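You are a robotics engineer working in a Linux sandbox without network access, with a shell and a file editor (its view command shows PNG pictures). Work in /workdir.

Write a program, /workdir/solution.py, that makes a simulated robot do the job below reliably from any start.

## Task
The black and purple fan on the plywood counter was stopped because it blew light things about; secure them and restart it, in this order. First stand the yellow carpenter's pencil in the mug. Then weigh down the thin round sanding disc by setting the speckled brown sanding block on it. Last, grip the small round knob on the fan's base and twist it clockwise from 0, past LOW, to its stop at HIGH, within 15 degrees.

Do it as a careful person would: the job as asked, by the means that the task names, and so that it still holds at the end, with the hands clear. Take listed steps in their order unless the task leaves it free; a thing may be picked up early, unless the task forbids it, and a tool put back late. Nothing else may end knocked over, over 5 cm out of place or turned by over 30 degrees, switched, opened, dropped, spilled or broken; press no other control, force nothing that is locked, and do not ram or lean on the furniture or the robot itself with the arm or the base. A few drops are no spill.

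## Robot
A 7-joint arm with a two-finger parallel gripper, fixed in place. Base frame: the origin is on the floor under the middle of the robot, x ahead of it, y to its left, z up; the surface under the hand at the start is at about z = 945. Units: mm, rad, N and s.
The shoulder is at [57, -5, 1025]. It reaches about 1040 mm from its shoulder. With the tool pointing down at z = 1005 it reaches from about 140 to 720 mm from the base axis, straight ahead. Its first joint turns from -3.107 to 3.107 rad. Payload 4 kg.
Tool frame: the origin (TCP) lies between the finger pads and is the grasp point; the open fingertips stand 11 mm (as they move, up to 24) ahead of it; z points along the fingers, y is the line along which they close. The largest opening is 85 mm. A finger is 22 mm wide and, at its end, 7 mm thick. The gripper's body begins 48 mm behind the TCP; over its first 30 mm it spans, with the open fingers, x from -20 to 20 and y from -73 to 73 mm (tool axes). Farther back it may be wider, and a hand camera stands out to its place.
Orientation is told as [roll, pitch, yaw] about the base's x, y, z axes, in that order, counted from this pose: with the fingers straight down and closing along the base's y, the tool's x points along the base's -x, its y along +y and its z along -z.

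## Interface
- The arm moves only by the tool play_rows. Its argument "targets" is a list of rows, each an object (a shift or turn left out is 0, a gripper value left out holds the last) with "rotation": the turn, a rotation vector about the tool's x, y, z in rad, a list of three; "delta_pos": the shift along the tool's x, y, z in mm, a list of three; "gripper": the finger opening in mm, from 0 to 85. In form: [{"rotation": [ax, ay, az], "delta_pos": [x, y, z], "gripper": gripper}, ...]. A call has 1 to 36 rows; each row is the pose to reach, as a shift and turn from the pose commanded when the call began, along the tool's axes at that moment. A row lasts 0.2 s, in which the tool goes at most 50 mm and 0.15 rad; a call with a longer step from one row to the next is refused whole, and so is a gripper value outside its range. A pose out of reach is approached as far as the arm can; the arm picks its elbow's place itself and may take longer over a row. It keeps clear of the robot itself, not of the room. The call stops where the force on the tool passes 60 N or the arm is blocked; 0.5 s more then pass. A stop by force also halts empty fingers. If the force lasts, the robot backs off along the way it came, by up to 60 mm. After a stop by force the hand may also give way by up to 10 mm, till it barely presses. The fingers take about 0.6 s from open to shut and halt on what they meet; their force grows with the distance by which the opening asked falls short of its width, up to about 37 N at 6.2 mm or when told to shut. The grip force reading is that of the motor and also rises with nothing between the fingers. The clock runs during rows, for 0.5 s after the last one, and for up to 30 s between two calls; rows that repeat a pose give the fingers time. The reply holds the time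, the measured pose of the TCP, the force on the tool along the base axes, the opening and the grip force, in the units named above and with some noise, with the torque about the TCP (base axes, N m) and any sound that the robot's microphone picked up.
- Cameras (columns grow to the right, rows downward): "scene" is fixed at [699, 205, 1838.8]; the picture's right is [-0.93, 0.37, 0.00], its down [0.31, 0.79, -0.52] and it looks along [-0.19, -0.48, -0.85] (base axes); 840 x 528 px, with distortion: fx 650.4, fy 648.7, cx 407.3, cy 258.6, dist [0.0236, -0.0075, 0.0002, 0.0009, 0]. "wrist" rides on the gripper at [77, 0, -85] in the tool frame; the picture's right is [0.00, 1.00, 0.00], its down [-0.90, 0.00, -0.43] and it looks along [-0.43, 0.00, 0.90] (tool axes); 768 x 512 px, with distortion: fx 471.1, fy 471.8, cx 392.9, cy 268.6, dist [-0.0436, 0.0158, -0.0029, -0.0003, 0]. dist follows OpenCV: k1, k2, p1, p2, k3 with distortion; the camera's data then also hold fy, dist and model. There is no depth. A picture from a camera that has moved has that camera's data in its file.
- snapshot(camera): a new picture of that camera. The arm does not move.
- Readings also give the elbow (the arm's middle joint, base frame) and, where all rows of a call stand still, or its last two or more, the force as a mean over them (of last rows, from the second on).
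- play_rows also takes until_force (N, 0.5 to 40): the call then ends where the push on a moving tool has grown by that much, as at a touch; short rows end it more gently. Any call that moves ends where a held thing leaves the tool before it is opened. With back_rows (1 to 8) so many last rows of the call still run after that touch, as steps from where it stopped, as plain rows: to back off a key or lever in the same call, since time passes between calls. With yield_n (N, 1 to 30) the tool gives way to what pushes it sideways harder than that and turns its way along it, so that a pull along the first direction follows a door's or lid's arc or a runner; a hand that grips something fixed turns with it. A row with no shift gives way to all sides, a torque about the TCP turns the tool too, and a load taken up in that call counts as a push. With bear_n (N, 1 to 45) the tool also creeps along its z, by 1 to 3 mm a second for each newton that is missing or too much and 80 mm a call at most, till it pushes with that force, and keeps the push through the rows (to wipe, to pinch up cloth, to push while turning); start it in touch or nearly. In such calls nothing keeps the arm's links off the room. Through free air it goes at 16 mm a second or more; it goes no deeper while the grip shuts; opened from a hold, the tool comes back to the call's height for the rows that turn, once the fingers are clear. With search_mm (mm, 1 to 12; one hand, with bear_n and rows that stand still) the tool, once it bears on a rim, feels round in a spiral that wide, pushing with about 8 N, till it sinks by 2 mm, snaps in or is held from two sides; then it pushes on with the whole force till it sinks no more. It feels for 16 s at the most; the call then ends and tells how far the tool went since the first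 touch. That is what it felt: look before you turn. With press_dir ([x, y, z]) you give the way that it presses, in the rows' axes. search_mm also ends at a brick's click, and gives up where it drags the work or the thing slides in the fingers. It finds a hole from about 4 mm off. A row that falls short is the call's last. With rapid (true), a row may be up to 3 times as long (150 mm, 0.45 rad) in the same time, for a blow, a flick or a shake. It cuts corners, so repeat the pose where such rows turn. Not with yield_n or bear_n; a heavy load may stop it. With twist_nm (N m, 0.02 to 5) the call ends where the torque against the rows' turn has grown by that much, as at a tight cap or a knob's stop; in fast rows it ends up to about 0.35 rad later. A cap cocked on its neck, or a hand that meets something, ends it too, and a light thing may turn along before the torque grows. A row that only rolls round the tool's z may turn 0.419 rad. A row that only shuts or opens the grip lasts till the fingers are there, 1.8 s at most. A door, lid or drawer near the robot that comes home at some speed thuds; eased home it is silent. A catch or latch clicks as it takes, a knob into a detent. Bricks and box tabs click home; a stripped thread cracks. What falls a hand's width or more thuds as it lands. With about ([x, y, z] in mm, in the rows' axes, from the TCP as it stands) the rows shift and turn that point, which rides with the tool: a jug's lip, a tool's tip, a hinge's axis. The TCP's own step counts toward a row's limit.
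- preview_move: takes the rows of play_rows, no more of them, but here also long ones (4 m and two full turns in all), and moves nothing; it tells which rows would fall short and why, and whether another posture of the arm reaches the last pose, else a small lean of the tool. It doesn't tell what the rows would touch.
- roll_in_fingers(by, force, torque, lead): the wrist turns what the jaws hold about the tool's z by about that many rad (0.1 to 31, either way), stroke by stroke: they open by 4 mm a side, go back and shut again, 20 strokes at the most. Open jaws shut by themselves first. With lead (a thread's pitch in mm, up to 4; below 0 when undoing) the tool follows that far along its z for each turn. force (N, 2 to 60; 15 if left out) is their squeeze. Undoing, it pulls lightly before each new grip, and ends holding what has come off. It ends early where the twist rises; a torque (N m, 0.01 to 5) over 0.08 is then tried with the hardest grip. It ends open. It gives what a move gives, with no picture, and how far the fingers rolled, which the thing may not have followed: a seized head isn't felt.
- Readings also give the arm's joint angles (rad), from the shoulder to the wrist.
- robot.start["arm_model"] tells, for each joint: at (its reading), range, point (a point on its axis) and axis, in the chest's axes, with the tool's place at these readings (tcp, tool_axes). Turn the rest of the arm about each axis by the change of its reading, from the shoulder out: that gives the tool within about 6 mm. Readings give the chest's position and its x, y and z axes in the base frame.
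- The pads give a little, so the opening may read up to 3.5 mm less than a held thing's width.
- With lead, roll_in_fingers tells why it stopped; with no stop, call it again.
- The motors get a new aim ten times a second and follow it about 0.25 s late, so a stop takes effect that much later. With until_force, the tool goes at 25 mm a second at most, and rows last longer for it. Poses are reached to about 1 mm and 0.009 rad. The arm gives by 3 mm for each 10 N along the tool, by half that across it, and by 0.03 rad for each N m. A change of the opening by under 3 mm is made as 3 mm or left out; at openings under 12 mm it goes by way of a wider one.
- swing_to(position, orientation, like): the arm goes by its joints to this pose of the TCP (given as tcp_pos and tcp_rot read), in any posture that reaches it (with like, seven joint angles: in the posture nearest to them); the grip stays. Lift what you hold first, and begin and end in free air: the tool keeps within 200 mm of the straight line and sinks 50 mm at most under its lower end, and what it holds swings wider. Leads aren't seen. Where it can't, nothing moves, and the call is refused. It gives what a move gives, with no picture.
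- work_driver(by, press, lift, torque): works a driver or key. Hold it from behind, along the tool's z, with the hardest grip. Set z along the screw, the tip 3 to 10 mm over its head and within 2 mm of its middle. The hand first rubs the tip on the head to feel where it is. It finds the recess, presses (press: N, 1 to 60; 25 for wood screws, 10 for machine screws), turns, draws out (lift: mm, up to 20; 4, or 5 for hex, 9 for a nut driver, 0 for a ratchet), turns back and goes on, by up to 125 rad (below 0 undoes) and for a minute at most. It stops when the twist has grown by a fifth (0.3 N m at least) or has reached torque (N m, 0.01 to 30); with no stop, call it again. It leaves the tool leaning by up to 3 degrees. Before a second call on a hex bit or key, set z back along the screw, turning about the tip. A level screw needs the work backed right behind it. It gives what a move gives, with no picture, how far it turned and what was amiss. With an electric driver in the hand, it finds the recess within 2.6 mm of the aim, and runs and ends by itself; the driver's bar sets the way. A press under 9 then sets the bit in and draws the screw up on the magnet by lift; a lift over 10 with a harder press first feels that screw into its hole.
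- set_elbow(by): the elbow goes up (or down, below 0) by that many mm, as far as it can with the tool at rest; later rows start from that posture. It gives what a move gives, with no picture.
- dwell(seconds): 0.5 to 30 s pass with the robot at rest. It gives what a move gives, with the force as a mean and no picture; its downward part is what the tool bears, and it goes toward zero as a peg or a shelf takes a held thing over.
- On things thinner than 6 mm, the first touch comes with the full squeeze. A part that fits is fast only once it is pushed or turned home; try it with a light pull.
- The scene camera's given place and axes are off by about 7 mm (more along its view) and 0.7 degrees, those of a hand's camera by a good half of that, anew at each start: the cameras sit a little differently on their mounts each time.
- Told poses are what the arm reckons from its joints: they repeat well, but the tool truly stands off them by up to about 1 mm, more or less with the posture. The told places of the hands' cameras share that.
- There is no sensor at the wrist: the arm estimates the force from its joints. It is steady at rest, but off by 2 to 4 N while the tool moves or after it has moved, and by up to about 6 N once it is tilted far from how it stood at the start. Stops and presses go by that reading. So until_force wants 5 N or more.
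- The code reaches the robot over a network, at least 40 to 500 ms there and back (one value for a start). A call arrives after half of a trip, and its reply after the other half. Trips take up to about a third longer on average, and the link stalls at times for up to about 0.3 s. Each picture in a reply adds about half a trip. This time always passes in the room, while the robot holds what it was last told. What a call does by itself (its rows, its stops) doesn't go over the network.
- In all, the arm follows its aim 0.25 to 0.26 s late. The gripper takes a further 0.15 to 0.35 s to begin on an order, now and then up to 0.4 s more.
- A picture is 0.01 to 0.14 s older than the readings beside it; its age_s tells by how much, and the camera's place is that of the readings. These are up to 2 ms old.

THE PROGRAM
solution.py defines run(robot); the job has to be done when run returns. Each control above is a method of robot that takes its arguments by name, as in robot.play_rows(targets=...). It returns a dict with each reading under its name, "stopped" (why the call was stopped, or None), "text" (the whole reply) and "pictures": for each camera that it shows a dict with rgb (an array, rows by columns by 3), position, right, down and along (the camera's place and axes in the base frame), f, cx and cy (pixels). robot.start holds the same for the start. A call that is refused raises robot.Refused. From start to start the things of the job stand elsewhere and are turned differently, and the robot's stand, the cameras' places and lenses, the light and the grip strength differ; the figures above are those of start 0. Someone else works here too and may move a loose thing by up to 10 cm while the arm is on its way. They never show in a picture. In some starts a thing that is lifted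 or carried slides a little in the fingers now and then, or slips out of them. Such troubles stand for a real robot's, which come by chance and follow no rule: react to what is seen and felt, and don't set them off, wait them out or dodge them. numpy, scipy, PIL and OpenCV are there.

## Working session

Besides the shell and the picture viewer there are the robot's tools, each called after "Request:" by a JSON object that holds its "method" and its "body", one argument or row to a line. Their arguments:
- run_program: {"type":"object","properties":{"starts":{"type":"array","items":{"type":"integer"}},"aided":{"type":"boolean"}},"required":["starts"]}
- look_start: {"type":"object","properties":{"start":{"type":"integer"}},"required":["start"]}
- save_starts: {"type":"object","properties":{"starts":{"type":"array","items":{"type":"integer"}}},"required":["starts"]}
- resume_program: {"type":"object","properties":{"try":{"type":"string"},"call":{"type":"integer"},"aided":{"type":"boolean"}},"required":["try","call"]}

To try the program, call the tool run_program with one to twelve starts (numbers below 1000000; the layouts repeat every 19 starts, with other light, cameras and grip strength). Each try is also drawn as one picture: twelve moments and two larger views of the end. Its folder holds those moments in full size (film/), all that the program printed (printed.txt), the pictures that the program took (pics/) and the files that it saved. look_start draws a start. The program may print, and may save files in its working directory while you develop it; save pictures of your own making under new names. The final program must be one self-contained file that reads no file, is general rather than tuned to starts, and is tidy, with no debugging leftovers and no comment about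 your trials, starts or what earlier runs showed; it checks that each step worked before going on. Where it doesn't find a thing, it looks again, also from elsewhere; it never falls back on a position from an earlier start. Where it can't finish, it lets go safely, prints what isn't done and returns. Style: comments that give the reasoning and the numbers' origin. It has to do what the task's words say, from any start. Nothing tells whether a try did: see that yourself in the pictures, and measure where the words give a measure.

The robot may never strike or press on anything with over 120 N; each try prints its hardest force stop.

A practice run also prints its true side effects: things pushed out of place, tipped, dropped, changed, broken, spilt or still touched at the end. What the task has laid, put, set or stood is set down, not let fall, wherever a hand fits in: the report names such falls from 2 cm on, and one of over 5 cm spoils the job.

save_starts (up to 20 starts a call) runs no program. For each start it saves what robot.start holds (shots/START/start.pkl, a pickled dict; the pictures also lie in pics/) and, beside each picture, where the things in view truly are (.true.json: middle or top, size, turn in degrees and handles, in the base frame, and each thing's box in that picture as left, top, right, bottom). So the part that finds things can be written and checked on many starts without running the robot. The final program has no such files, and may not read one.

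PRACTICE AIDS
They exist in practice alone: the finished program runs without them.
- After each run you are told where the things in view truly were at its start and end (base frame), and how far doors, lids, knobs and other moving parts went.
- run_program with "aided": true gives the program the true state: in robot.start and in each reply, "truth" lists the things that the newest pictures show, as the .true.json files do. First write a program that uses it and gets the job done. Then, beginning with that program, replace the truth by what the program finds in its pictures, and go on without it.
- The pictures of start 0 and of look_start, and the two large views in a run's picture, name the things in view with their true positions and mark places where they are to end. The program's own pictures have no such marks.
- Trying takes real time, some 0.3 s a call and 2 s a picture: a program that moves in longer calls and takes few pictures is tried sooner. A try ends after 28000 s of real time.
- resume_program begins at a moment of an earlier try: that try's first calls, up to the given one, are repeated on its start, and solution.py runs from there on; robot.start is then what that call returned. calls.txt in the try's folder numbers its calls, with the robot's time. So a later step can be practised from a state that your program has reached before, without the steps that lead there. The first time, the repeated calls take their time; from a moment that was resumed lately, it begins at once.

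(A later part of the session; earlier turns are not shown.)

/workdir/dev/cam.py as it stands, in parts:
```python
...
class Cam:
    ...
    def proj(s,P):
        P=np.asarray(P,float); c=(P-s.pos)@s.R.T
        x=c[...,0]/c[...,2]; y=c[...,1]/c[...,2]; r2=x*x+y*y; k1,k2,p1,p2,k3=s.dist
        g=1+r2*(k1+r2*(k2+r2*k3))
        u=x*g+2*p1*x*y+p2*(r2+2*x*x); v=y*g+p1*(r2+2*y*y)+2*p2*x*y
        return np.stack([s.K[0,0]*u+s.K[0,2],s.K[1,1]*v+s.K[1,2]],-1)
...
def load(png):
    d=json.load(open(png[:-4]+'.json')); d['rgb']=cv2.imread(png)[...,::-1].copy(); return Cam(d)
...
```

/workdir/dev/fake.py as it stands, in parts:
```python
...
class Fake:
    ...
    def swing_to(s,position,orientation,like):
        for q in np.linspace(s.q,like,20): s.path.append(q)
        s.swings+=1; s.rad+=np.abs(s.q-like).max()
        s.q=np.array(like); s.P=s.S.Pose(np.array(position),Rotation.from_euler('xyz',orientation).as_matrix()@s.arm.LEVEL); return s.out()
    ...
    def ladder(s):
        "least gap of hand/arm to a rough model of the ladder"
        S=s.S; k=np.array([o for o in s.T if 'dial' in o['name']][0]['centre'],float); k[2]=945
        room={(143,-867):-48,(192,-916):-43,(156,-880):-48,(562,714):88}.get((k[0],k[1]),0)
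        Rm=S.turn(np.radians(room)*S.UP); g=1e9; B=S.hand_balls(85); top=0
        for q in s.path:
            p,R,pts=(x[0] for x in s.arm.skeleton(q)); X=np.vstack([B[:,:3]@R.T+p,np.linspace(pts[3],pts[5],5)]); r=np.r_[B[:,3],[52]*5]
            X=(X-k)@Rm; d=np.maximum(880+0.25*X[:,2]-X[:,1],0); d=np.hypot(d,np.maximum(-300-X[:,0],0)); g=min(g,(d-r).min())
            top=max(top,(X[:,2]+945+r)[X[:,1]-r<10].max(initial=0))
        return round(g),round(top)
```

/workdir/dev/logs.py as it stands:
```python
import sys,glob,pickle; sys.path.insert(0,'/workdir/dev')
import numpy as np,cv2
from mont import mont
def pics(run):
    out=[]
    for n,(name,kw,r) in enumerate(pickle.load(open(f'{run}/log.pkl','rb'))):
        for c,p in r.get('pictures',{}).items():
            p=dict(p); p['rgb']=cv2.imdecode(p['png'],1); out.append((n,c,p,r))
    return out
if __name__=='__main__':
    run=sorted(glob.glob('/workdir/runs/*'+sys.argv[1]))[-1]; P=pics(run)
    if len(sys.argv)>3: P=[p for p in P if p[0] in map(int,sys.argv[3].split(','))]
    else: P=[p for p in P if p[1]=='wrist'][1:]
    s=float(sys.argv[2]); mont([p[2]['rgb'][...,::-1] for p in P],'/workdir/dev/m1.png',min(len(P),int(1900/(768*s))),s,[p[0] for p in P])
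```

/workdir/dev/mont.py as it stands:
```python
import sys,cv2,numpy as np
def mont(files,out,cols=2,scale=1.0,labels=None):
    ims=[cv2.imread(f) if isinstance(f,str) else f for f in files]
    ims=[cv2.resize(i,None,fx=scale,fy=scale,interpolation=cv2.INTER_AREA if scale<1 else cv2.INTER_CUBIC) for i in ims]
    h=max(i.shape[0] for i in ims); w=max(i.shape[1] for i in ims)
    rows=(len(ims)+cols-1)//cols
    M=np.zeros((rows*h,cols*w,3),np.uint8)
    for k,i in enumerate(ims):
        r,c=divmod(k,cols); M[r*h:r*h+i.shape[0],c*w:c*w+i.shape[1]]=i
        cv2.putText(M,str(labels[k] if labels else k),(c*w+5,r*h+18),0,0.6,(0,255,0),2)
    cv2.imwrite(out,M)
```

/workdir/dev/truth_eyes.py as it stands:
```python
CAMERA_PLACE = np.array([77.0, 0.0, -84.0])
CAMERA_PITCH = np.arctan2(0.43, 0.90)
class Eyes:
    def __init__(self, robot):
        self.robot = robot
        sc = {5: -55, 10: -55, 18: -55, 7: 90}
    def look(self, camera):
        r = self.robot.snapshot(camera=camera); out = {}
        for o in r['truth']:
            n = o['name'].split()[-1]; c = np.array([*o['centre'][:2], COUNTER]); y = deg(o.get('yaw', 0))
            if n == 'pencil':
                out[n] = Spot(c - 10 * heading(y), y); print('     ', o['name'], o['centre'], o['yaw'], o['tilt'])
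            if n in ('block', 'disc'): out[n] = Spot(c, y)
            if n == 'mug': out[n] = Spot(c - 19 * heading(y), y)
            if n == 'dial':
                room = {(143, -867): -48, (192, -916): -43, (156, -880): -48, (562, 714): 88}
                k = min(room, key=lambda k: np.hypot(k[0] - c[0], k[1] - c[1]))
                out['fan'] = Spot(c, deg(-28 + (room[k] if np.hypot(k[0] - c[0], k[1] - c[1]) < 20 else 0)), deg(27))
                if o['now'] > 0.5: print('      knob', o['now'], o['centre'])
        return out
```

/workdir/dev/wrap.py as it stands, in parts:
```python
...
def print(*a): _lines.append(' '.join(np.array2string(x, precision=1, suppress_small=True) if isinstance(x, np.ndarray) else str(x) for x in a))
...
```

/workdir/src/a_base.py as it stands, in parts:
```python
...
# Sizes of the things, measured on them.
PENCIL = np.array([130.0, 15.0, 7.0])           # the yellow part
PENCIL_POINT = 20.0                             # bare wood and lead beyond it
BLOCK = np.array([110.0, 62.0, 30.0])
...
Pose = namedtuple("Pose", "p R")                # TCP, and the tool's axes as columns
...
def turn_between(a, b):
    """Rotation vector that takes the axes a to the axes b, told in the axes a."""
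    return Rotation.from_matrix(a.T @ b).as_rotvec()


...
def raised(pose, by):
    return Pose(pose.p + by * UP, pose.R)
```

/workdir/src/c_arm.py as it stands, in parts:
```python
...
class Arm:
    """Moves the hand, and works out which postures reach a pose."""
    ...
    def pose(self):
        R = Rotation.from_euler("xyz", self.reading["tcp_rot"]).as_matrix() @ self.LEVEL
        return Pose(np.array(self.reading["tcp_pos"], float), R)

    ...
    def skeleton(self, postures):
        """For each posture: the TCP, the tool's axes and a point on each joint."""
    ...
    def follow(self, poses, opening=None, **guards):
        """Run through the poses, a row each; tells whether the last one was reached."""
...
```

Request:
{"method": "resume_program", "body": {
  "try": "011_start71",
  "call": 23,
  "aided": true
}}

```text
start 71: the program ran to its end; ended at 101 s after 16 calls; force stops 0; side effects: cpencil is still touched; picture: runs/012_start71/film.png
truly, at the start (base frame, mm): carpenter pencil middle [427.0, -306.0, 948.0], turned -62.0 degrees; mug middle [767.0, 79.0, 992.0], turned 109.0 degrees; sanding block middle [677.0, -150.0, 960.0], turned -8.0 degrees; spare sanding disc middle [864.0, -76.0, 946.0], turned 167.0 degrees; jobsite fan speed dial middle [838.0, -512.0, 995.0], turned to 0.0 degrees (shut 0.0, open 120.0)
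truly, at the end (base frame, mm): carpenter pencil middle [738.0, -38.0, 1299.0], turned -50.0 degrees; mug middle [767.0, 79.0, 992.0], turned 109.0 degrees; sanding block middle [677.0, -150.0, 960.0], turned -8.0 degrees; spare sanding disc middle [864.0, -76.0, 946.0], turned 167.0 degrees; jobsite fan speed dial middle [838.0, -512.0, 995.0], turned to 0.0 degrees (shut 0.0, open 120.0)
truly, parts that move: jobsite fan speed dial turns from 0 (shut) to 120 (open) degrees: 0 at the start, 0 to 0 on the way, 0 at the end; jobsite fan rotor turns from 0 (shut) to 360 (open) degrees: 0 at the start, 0 to 0 on the way, 0 at the end; jobsite fan head turns from -20 (shut) to 60 (open) degrees: 27 at the start, 27 to 27 on the way, 27 at the end
[ 688.4   -1.5 1332.8] [ 0.091  0.318  0.028  0.824  0.159  1.251 -1.274]
[[ 696.    6. 1317.]
 [ 704.   14. 1302.]
 [ 712.   22. 1289.]
 [ 719.   29. 1277.]
 [ 726.   36. 1266.]
 [ 733.   43. 1256.]
 [ 740.   49. 1247.]
 [ 747.   54. 1240.]
 [ 754.   58. 1234.]
 [ 760.   62. 1229.]
 [ 767.   64. 1225.]
 [ 774.   66. 1223.]]
every row is in reach
same OK [-0.173, 0.639, -0.007, 0.716, -0.668, 1.285, -2.145] [774.0, 65.9, 1223.1]
  back [0.103, 0.321, 0.054, 0.815, 0.136, 1.258, -1.265]
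nolike OK [-0.187, 0.644, -0.04, 0.705, -0.642, 1.286, -2.159] [774.2, 65.8, 1222.8]
  back [0.089, 0.316, 0.021, 0.827, 0.164, 1.248, -1.281]
up15 refused it found no way there; nothing moved
up30 refused it found no way there; nothing moved
up60 refused it found no way there; nothing moved
part10 OK [-0.147, 0.613, 0.009, 0.717, -0.606, 1.293, -2.075] [766.5, 64.5, 1225.7]
  back [0.087, 0.318, 0.021, 0.822, 0.162, 1.253, -1.276]
part8 OK [-0.103, 0.557, 0.014, 0.745, -0.469, 1.276, -1.93] [753.4, 58.2, 1233.8]
  back [0.117, 0.318, 0.072, 0.822, 0.138, 1.251, -1.267]
part5 OK [-0.031, 0.476, 0.033, 0.777, -0.272, 1.264, -1.7] [733.4, 43.0, 1255.4]
  back [0.093, 0.319, 0.03, 0.82, 0.157, 1.253, -1.274]
aside OK [-0.244, 0.356, -0.407, 1.206, -0.421, 0.962, -2.306] [673.8, 166.6, 1223.1]
  back [0.059, 0.323, -0.031, 0.812, 0.19, 1.262, -1.29]
```

```bash
cd /workdir && cat > dev/ex6.py <<'E'
def run(robot):
    arm = Arm(robot); q0 = arm.joints; P0 = arm.pose
    goal = np.array([-0.17, 0.64, 0.0, 0.71, -0.67, 1.29, -2.15])
    def fk(q): p, R, _ = arm.skeleton(q); return Pose(p[0], R[0])
    G = fk(goal)
    def attempt(label, pose, like):
        ang = Rotation.from_matrix(pose.R @ arm.LEVEL).as_euler("xyz")
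        kw = dict(position=pose.p.tolist(), orientation=ang.tolist())
        if like is not None: kw['like'] = list(map(float, like))
        try:
            r = robot.swing_to(**kw); print(label, 'OK', r['joint angles'], r['tcp_pos'])
            ang = Rotation.from_matrix(P0.R @ arm.LEVEL).as_euler("xyz")
            try: r = robot.swing_to(position=P0.p.tolist(), orientation=ang.tolist(), like=q0.tolist())
            except robot.Refused as e: print('  back refused')
        except robot.Refused as e: print(label, 'refused')
    def exact(pose):
        f = lambda q: np.r_[fk(q).p - pose.p, 300 * turn_between(fk(q).R, pose.R), 100 * q[2]]
        return least_squares(f, goal).x
    for up in (15, 3, 8, -5, -10, -20, 60):
        attempt(f'up{up} exact', raised(G, up), exact(raised(G, up)))
    attempt('up15 nolike', raised(G, 15), None)
    attempt('same', G, goal)
    for d in ([-15, 0, 15], [0, -6, 0], [0, 15, 0], [-40, 0, 30]):
        attempt(f'{d}', Pose(G.p + d, G.R), goal)
    p, R, _ = arm.skeleton(np.linspace(q0, exact(raised(G, 15)), 13)[1:])
    print(arm.follow([Pose(a, b) for a, b in zip(p, R)]), arm.joints, arm.pose.p)
E
cat src/a_base.py src/c_arm.py dev/ex6.py > solution.py
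```

```text
(no output)
```

Request:
{"method": "resume_program", "body": {
  "try": "011_start71",
  "call": 23,
  "aided": true
}}

```text
start 71: the program ran to its end; ended at 145 s after 23 calls; force stops 0; side effects: cpencil is still touched; picture: runs/013_start71/film.png
truly, at the start (base frame, mm): carpenter pencil middle [427.0, -306.0, 948.0], turned -62.0 degrees; mug middle [767.0, 79.0, 992.0], turned 109.0 degrees; sanding block middle [677.0, -150.0, 960.0], turned -8.0 degrees; spare sanding disc middle [864.0, -76.0, 946.0], turned 167.0 degrees; jobsite fan speed dial middle [838.0, -512.0, 995.0], turned to 0.0 degrees (shut 0.0, open 120.0)
truly, at the end (base frame, mm): carpenter pencil middle [800.0, 91.0, 1173.0], turned 41.0 degrees; mug middle [767.0, 79.0, 992.0], turned 109.0 degrees; sanding block middle [677.0, -150.0, 960.0], turned -8.0 degrees; spare sanding disc middle [864.0, -76.0, 946.0], turned 167.0 degrees; jobsite fan speed dial middle [838.0, -512.0, 995.0], turned to 0.0 degrees (shut 0.0, open 120.0)
truly, parts that move: jobsite fan speed dial turns from 0 (shut) to 120 (open) degrees: 0 at the start, 0 to 0 on the way, 0 at the end
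up15 exact refused
up3 exact refused
up8 exact refused
up-5 exact OK [-0.176, 0.635, -0.017, 0.733, -0.656, 1.271, -2.143] [773.5, 66.1, 1218.2]
up-10 exact OK [-0.182, 0.634, -0.026, 0.756, -0.658, 1.255, -2.129] [774.0, 65.9, 1212.1]
up-20 exact OK [-0.173, 0.625, -0.009, 0.801, -0.677, 1.227, -2.103] [773.9, 65.9, 1203.4]
up60 exact refused
up15 nolike OK [0.03, 0.67, 0.595, 0.661, -1.105, 1.461, -2.08] [773.5, 66.7, 1237.9]
same OK [-0.175, 0.642, -0.016, 0.705, -0.654, 1.29, -2.155] [774.3, 65.9, 1222.6]
[-15, 0, 15] OK [-0.178, 0.604, -0.007, 0.721, -0.661, 1.314, -2.159] [758.8, 66.2, 1238.2]
[0, -6, 0] OK [-0.183, 0.648, -0.007, 0.696, -0.67, 1.302, -2.147] [774.3, 60.1, 1222.6]
[0, 15, 0] OK [-0.145, 0.63, -0.003, 0.728, -0.658, 1.265, -2.162] [774.3, 81.0, 1223.1]
[-40, 0, 30] OK [-0.232, 0.534, -0.112, 0.805, -0.6, 1.286, -2.176] [734.2, 65.9, 1253.0]
True [-0.201  0.658 -0.082  0.634 -0.602  1.326 -2.206] [ 773.9   65.3 1237.3]
```

```bash
cd /workdir && python3 dev/logs.py 011_start64 0.48
```

```text
(no output)
```

View /workdir/dev/m1.png

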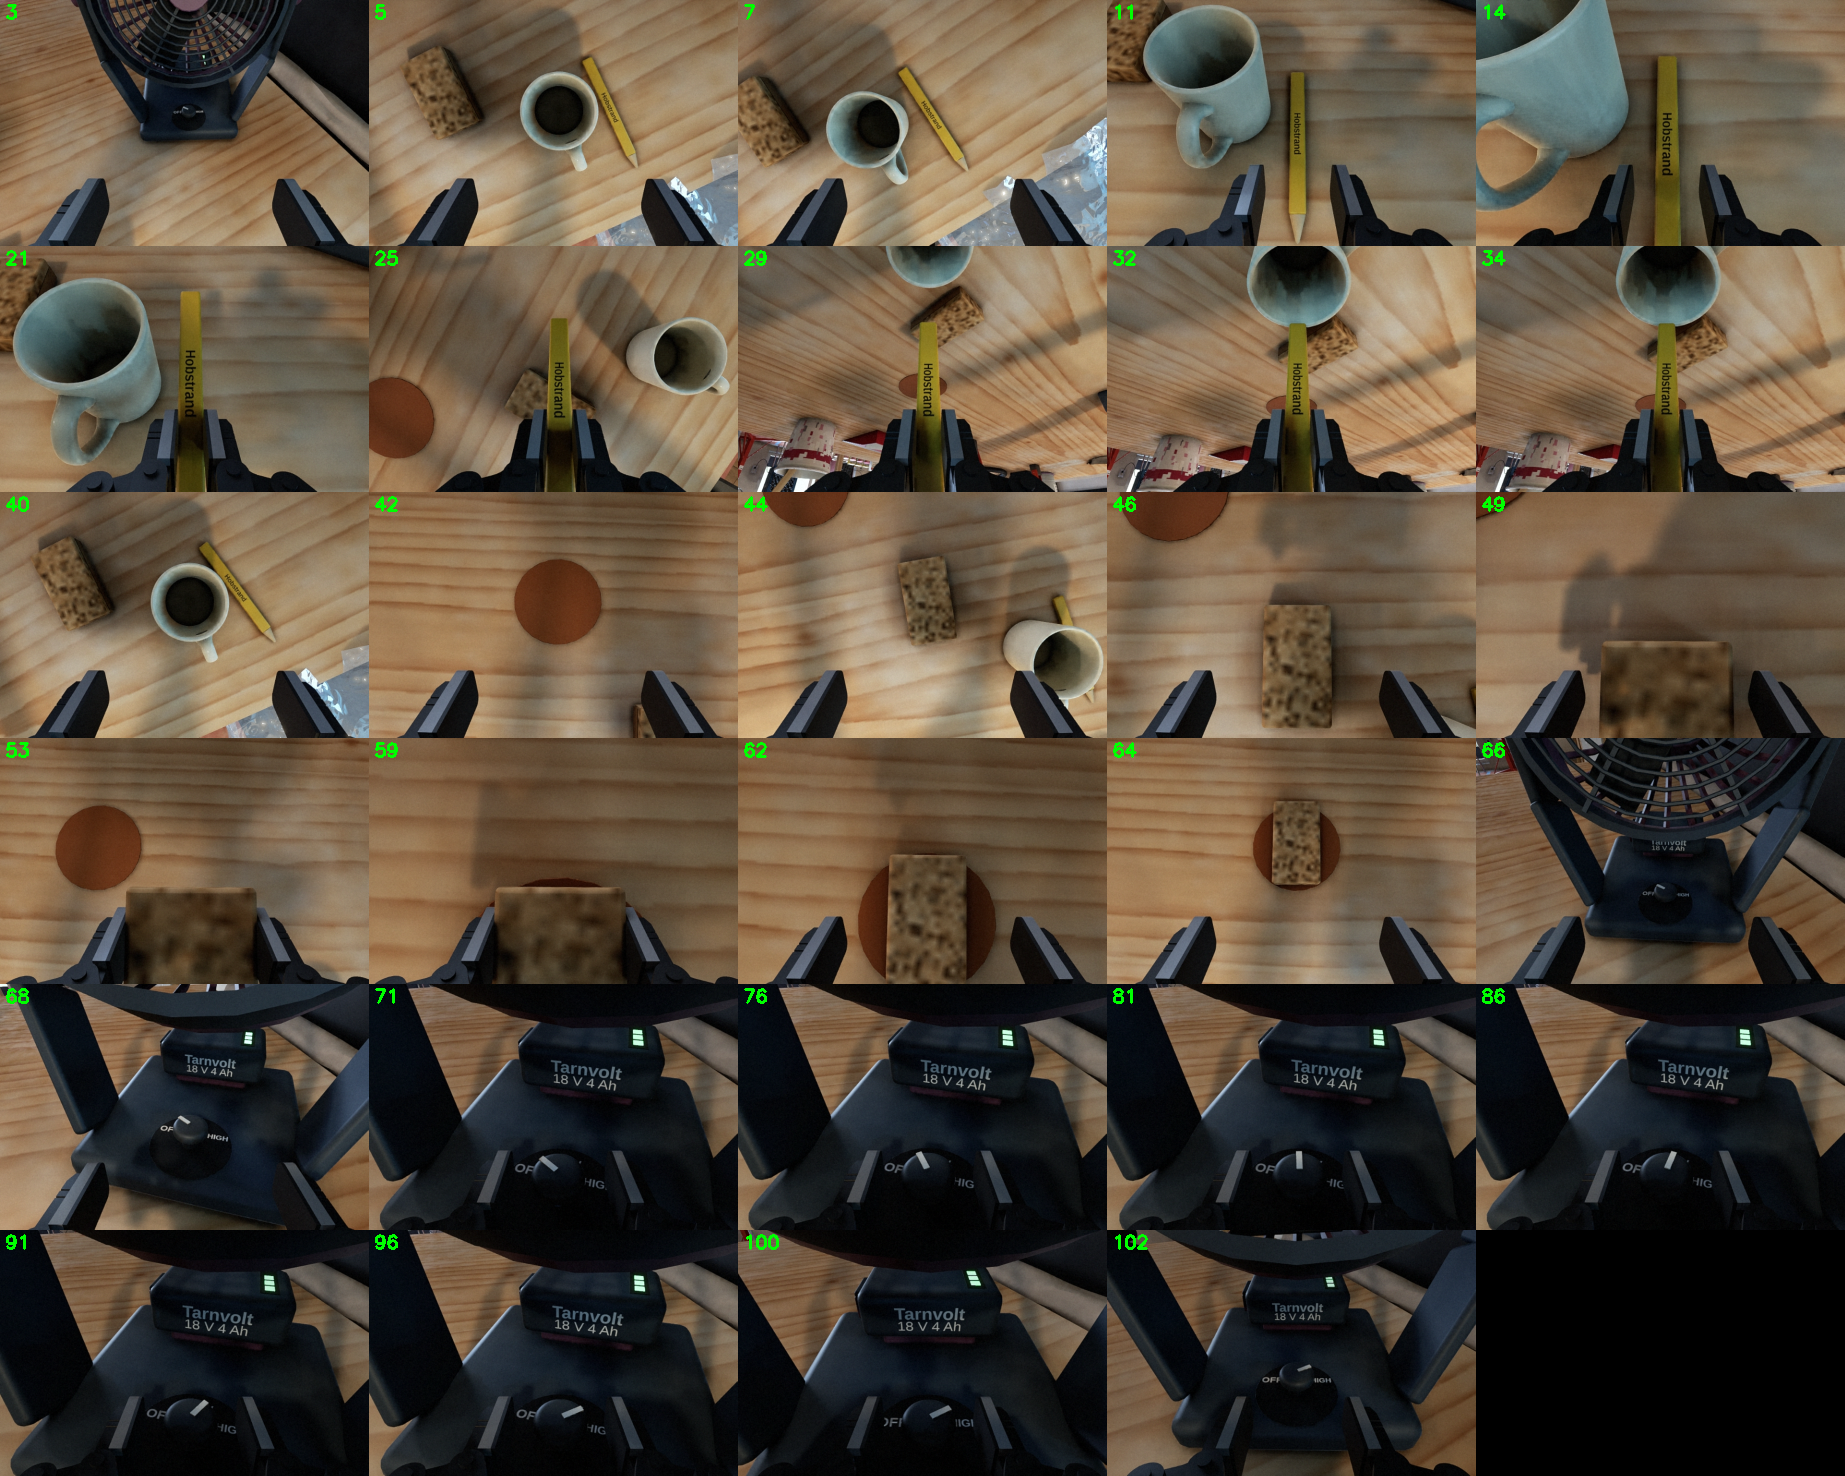

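```bash
cd /workdir && cat > dev/data.py <<'E'
import sys,glob,pickle,json; sys.path.insert(0,'/workdir/dev')
import numpy as np,cv2
from scipy.spatial.transform import Rotation as Ro
def shots(run):
    "each picture of a logged run, with the arm's last readings and the last known truth of each thing"
    out=[]; T={}; rd=None
    for n,(name,kw,r) in enumerate(pickle.load(open(f'{run}/log.pkl','rb'))):
        if 'tcp_pos' in r: rd=r
        seen={}
        for o in r.get('truth',[]) if r.get('pictures') else []:
            k=o['name'].split()[-1]; seen[k]=o
        T={**T,**seen}
        for c,p in r.get('pictures',{}).items():
            p=dict(p); p['rgb']=cv2.imdecode(p['png'],1)
            out.append(dict(run=run.split('/')[-1],n=n,cam=c,pic=p,T=T,seen=set(seen),p=np.array(rd['tcp_pos']),R=Ro.from_euler('xyz',rd['tcp_rot']).as_matrix()@np.diag([-1,1,-1.]),w=rd['grip_width']))
    return out
def get(run,n,cam=None): return [s for s in shots(sorted(glob.glob('/workdir/runs/*'+run))[-1]) if s['n']==n and cam in(None,s['cam'])][0]
E
cat > dev/ov1.py <<'E'
from data import *
from cam import Cam
from mont import mont
def hd(a): return np.array([np.cos(a),np.sin(a),0.])
def ortho(c,o,yaw,z,W,H,s):
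    u,v=np.meshgrid(np.arange(-W,W,1/s),np.arange(-H,H,1/s)); P=np.array([*o[:2],z])+u[...,None]*hd(yaw)-v[...,None]*hd(yaw+np.pi/2)
    uv=c.proj(P).astype(np.float32); im=cv2.remap(c.rgb[...,::-1].copy(),uv[...,0],uv[...,1],cv2.INTER_CUBIC)
    for x in range(-W,W,10): cv2.line(im,(int((x+W)*s),0),(int((x+W)*s),14 if x%50 else 30),(0,255,0))
    for y in range(-H,H,10): cv2.line(im,(0,int((y+H)*s)),(14 if y%50 else 30,int((y+H)*s)),(0,255,0))
    return im
if __name__=='__main__':
  ims=[]
  for run,n in(('start64',5),('start64',11),('start58',7),('start65',7)):
    s=get(run,n); o=s['T']['pencil']; ims.append(ortho(Cam(s['pic']),o['centre'],np.radians(o['yaw']),952,110,30,4))
  mont(ims,'dev/m1.png',2)
E
python3 dev/ov1.py
```

```text
(no output)
```

View /workdir/dev/m1.png

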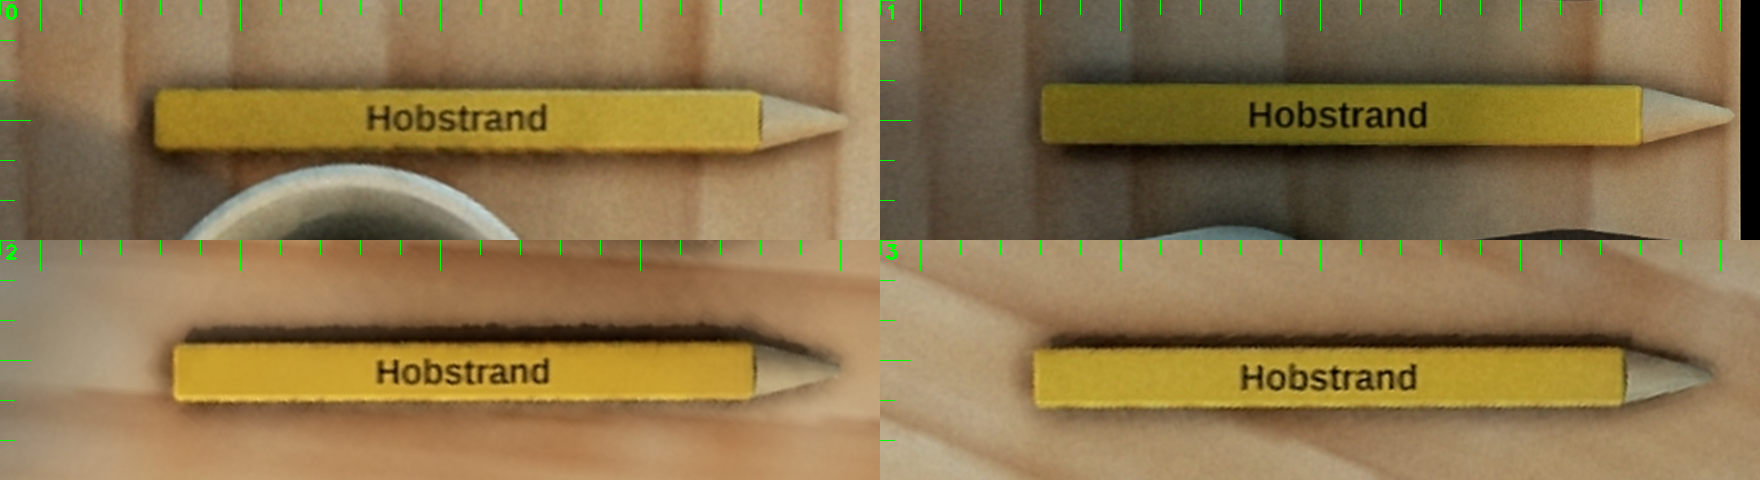

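```bash
cd /workdir && sed -i 's/PENCIL = np.array(\[130.0, 15.0, 7.0\])/PENCIL = np.array([150.0, 15.0, 7.0])/; s/PENCIL_POINT = 20.0 /PENCIL_POINT = 22.0 /' src/a_base.py && sed -i 's/Spot(c - 10 \* heading(y), y)/Spot(c, y)/; s/(143, -867): -48, (192, -916): -43, (156, -880): -48, (562, 714): 88/(143, -867): -45, (192, -916): -45, (156, -880): -45, (562, 714): 90/' dev/truth_eyes.py && sed -i 's/(143,-867):-48,(192,-916):-43,(156,-880):-48,(562,714):88/(143,-867):-45,(192,-916):-45,(156,-880):-45,(562,714):90/' dev/fake.py && cat > dev/mkset.py <<'E'
"one pickle with all pictures and truth"
from data import *
S=[]
for run in sorted(glob.glob('/workdir/runs/*/log.pkl')):
    if int(run.split('/')[-2][:3])<9 or run.split('/')[-2][:3] in ('010','012','013'): continue
    S+=[s for s in shots(run[:-8]) if s['T']]
for d in sorted(glob.glob('/workdir/shots/*'),key=lambda d:int(d.split('/')[-1])):
    st=pickle.load(open(d+'/start.pkl','rb')); T={}
    seen={c:{o['name'].split()[-1]:o for o in json.load(open(f'{d}/pics/000_{c}.true.json'))['things']} for c in('wrist','scene')}
    T={**seen['wrist'],**seen['scene']}
    for c,p in st['pictures'].items():
        S.append(dict(run='shot'+d.split('/')[-1],n=0,cam=c,pic=dict(p),T=T,seen=set(seen[c]),p=np.array(st['tcp_pos']),R=Ro.from_euler('xyz',st['tcp_rot']).as_matrix()@np.diag([-1,1,-1.]),w=st['grip_width']))
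for s in S:
    if 'png' not in s['pic']: s['pic']['png']=cv2.imencode('.png',s['pic']['rgb'])[1]
    s['pic']['rgb']=None
pickle.dump(S,open('/workdir/dev/set.pkl','wb')); print(len(S))
E
cat >> dev/data.py <<'E'
def dataset(f=lambda s:True):
    for s in pickle.load(open('/workdir/dev/set.pkl','rb')):
        if f(s): s=dict(s); s['pic']=dict(s['pic'],rgb=cv2.imdecode(s['pic']['png'],1)); yield s
E
python3 dev/mkset.py; cat > dev/f1.py <<'E'
from data import *
from cam import Cam
from mont import mont
def feats(rgb):
    L=np.log(cv2.GaussianBlur(rgb.astype(np.float32),(0,0),1.0)+6)
    F=np.dstack([L[...,1],L[...,0]-L[...,1],L[...,2]-L[...,1]])
    h,w=F.shape[:2]; C=F[h//8:-h//8:3,w//6:-w//6:3].reshape(-1,3); C=C[(C[:,1]-C[:,2]>0.25)&(C[:,0]>3.6)]
    return F-np.median(C,0),np.median(C,0)
if __name__=='__main__':
  ims=[]
  for s in dataset(lambda s:s['run'].startswith('011') and s['n'] in (5,6) and s['cam']=='wrist'):
    F,w=feats(s['pic']['rgb']); print(s['run'],w.round(2))
    g=lambda x:cv2.cvtColor(np.clip(x,0,255).astype(np.uint8),cv2.COLOR_GRAY2BGR)
    ims+=[s['pic']['rgb'][...,::-1],g(100+250*F[...,1]),g(150+200*F[...,2]),g(60-200*(F[...,2]+1.0*F[...,1]))]
  mont(ims[:24],'dev/m1.png',4,.6); mont(ims[24:],'dev/m2.png',4,.6)
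E
python3 dev/f1.py
```

```text
527
011_start57 [ 4.64  0.22 -0.32]
011_start58 [ 4.87  0.22 -0.33]
011_start59 [ 4.96  0.17 -0.27]
011_start62 [ 4.76  0.23 -0.34]
011_start63 [ 4.81  0.17 -0.28]
011_start64 [ 4.86  0.16 -0.26]
011_start65 [ 4.92  0.16 -0.27]
011_start66 [ 4.57  0.27 -0.34]
011_start67 [ 4.88  0.2  -0.3 ]
011_start68 [ 5.14  0.21 -0.31]
011_start71 [ 4.68  0.25 -0.33]
011_start72 [ 4.64  0.2  -0.27]
```

View /workdir/dev/m1.png

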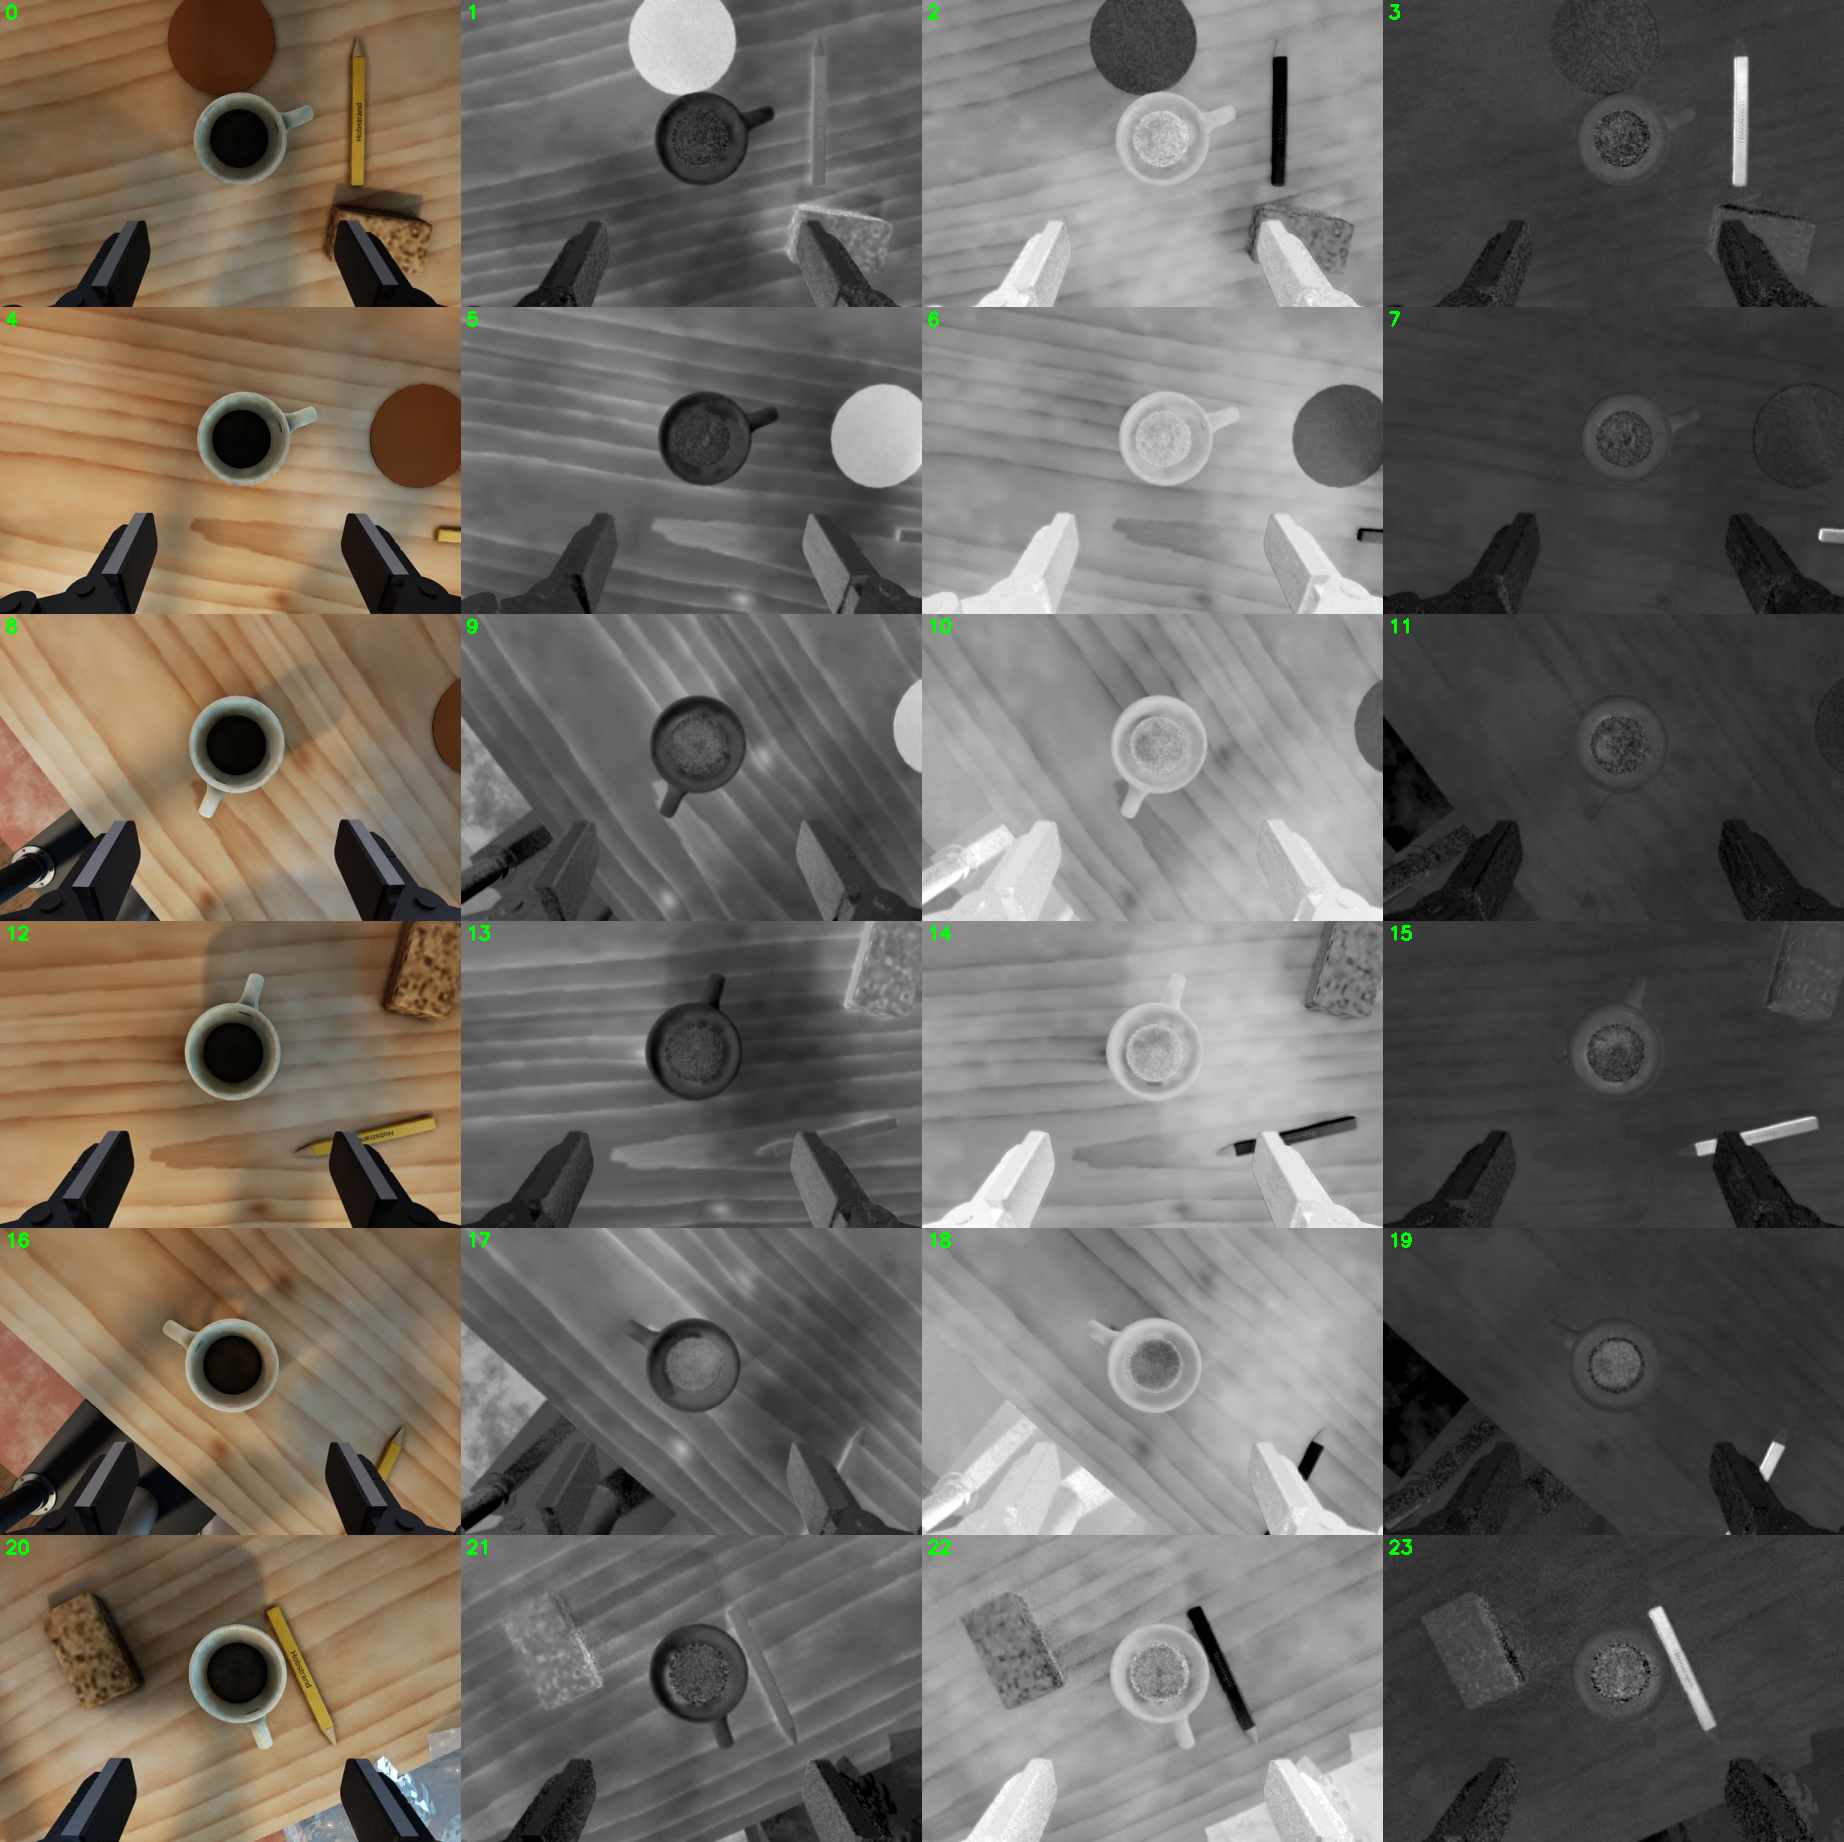

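```bash
cd /workdir && cat > dev/f2.py <<'E'
from f1 import *
ims=[]
for s in dataset(lambda s:s['cam']=='scene' and s['run'] in ('shot5','shot7','shot10','shot26','shot33','shot48')):
    F,w=feats(s['pic']['rgb']); print(s['run'],w.round(2))
    g=lambda x:cv2.cvtColor(np.clip(x,0,255).astype(np.uint8),cv2.COLOR_GRAY2BGR)
    ims+=[s['pic']['rgb'][...,::-1],g(110+130*(F[...,1]-F[...,2])),g(110-400*(F[...,2]+1.0*F[...,1]))]
mont(ims,'dev/m1.png',3,.72)
E
python3 dev/f2.py
```

```text
shot5 [ 4.81  0.23 -0.28]
shot7 [ 4.73  0.23 -0.32]
shot10 [ 4.73  0.22 -0.3 ]
shot26 [ 4.64  0.24 -0.32]
shot33 [ 4.66  0.22 -0.28]
shot48 [ 4.73  0.24 -0.33]
```

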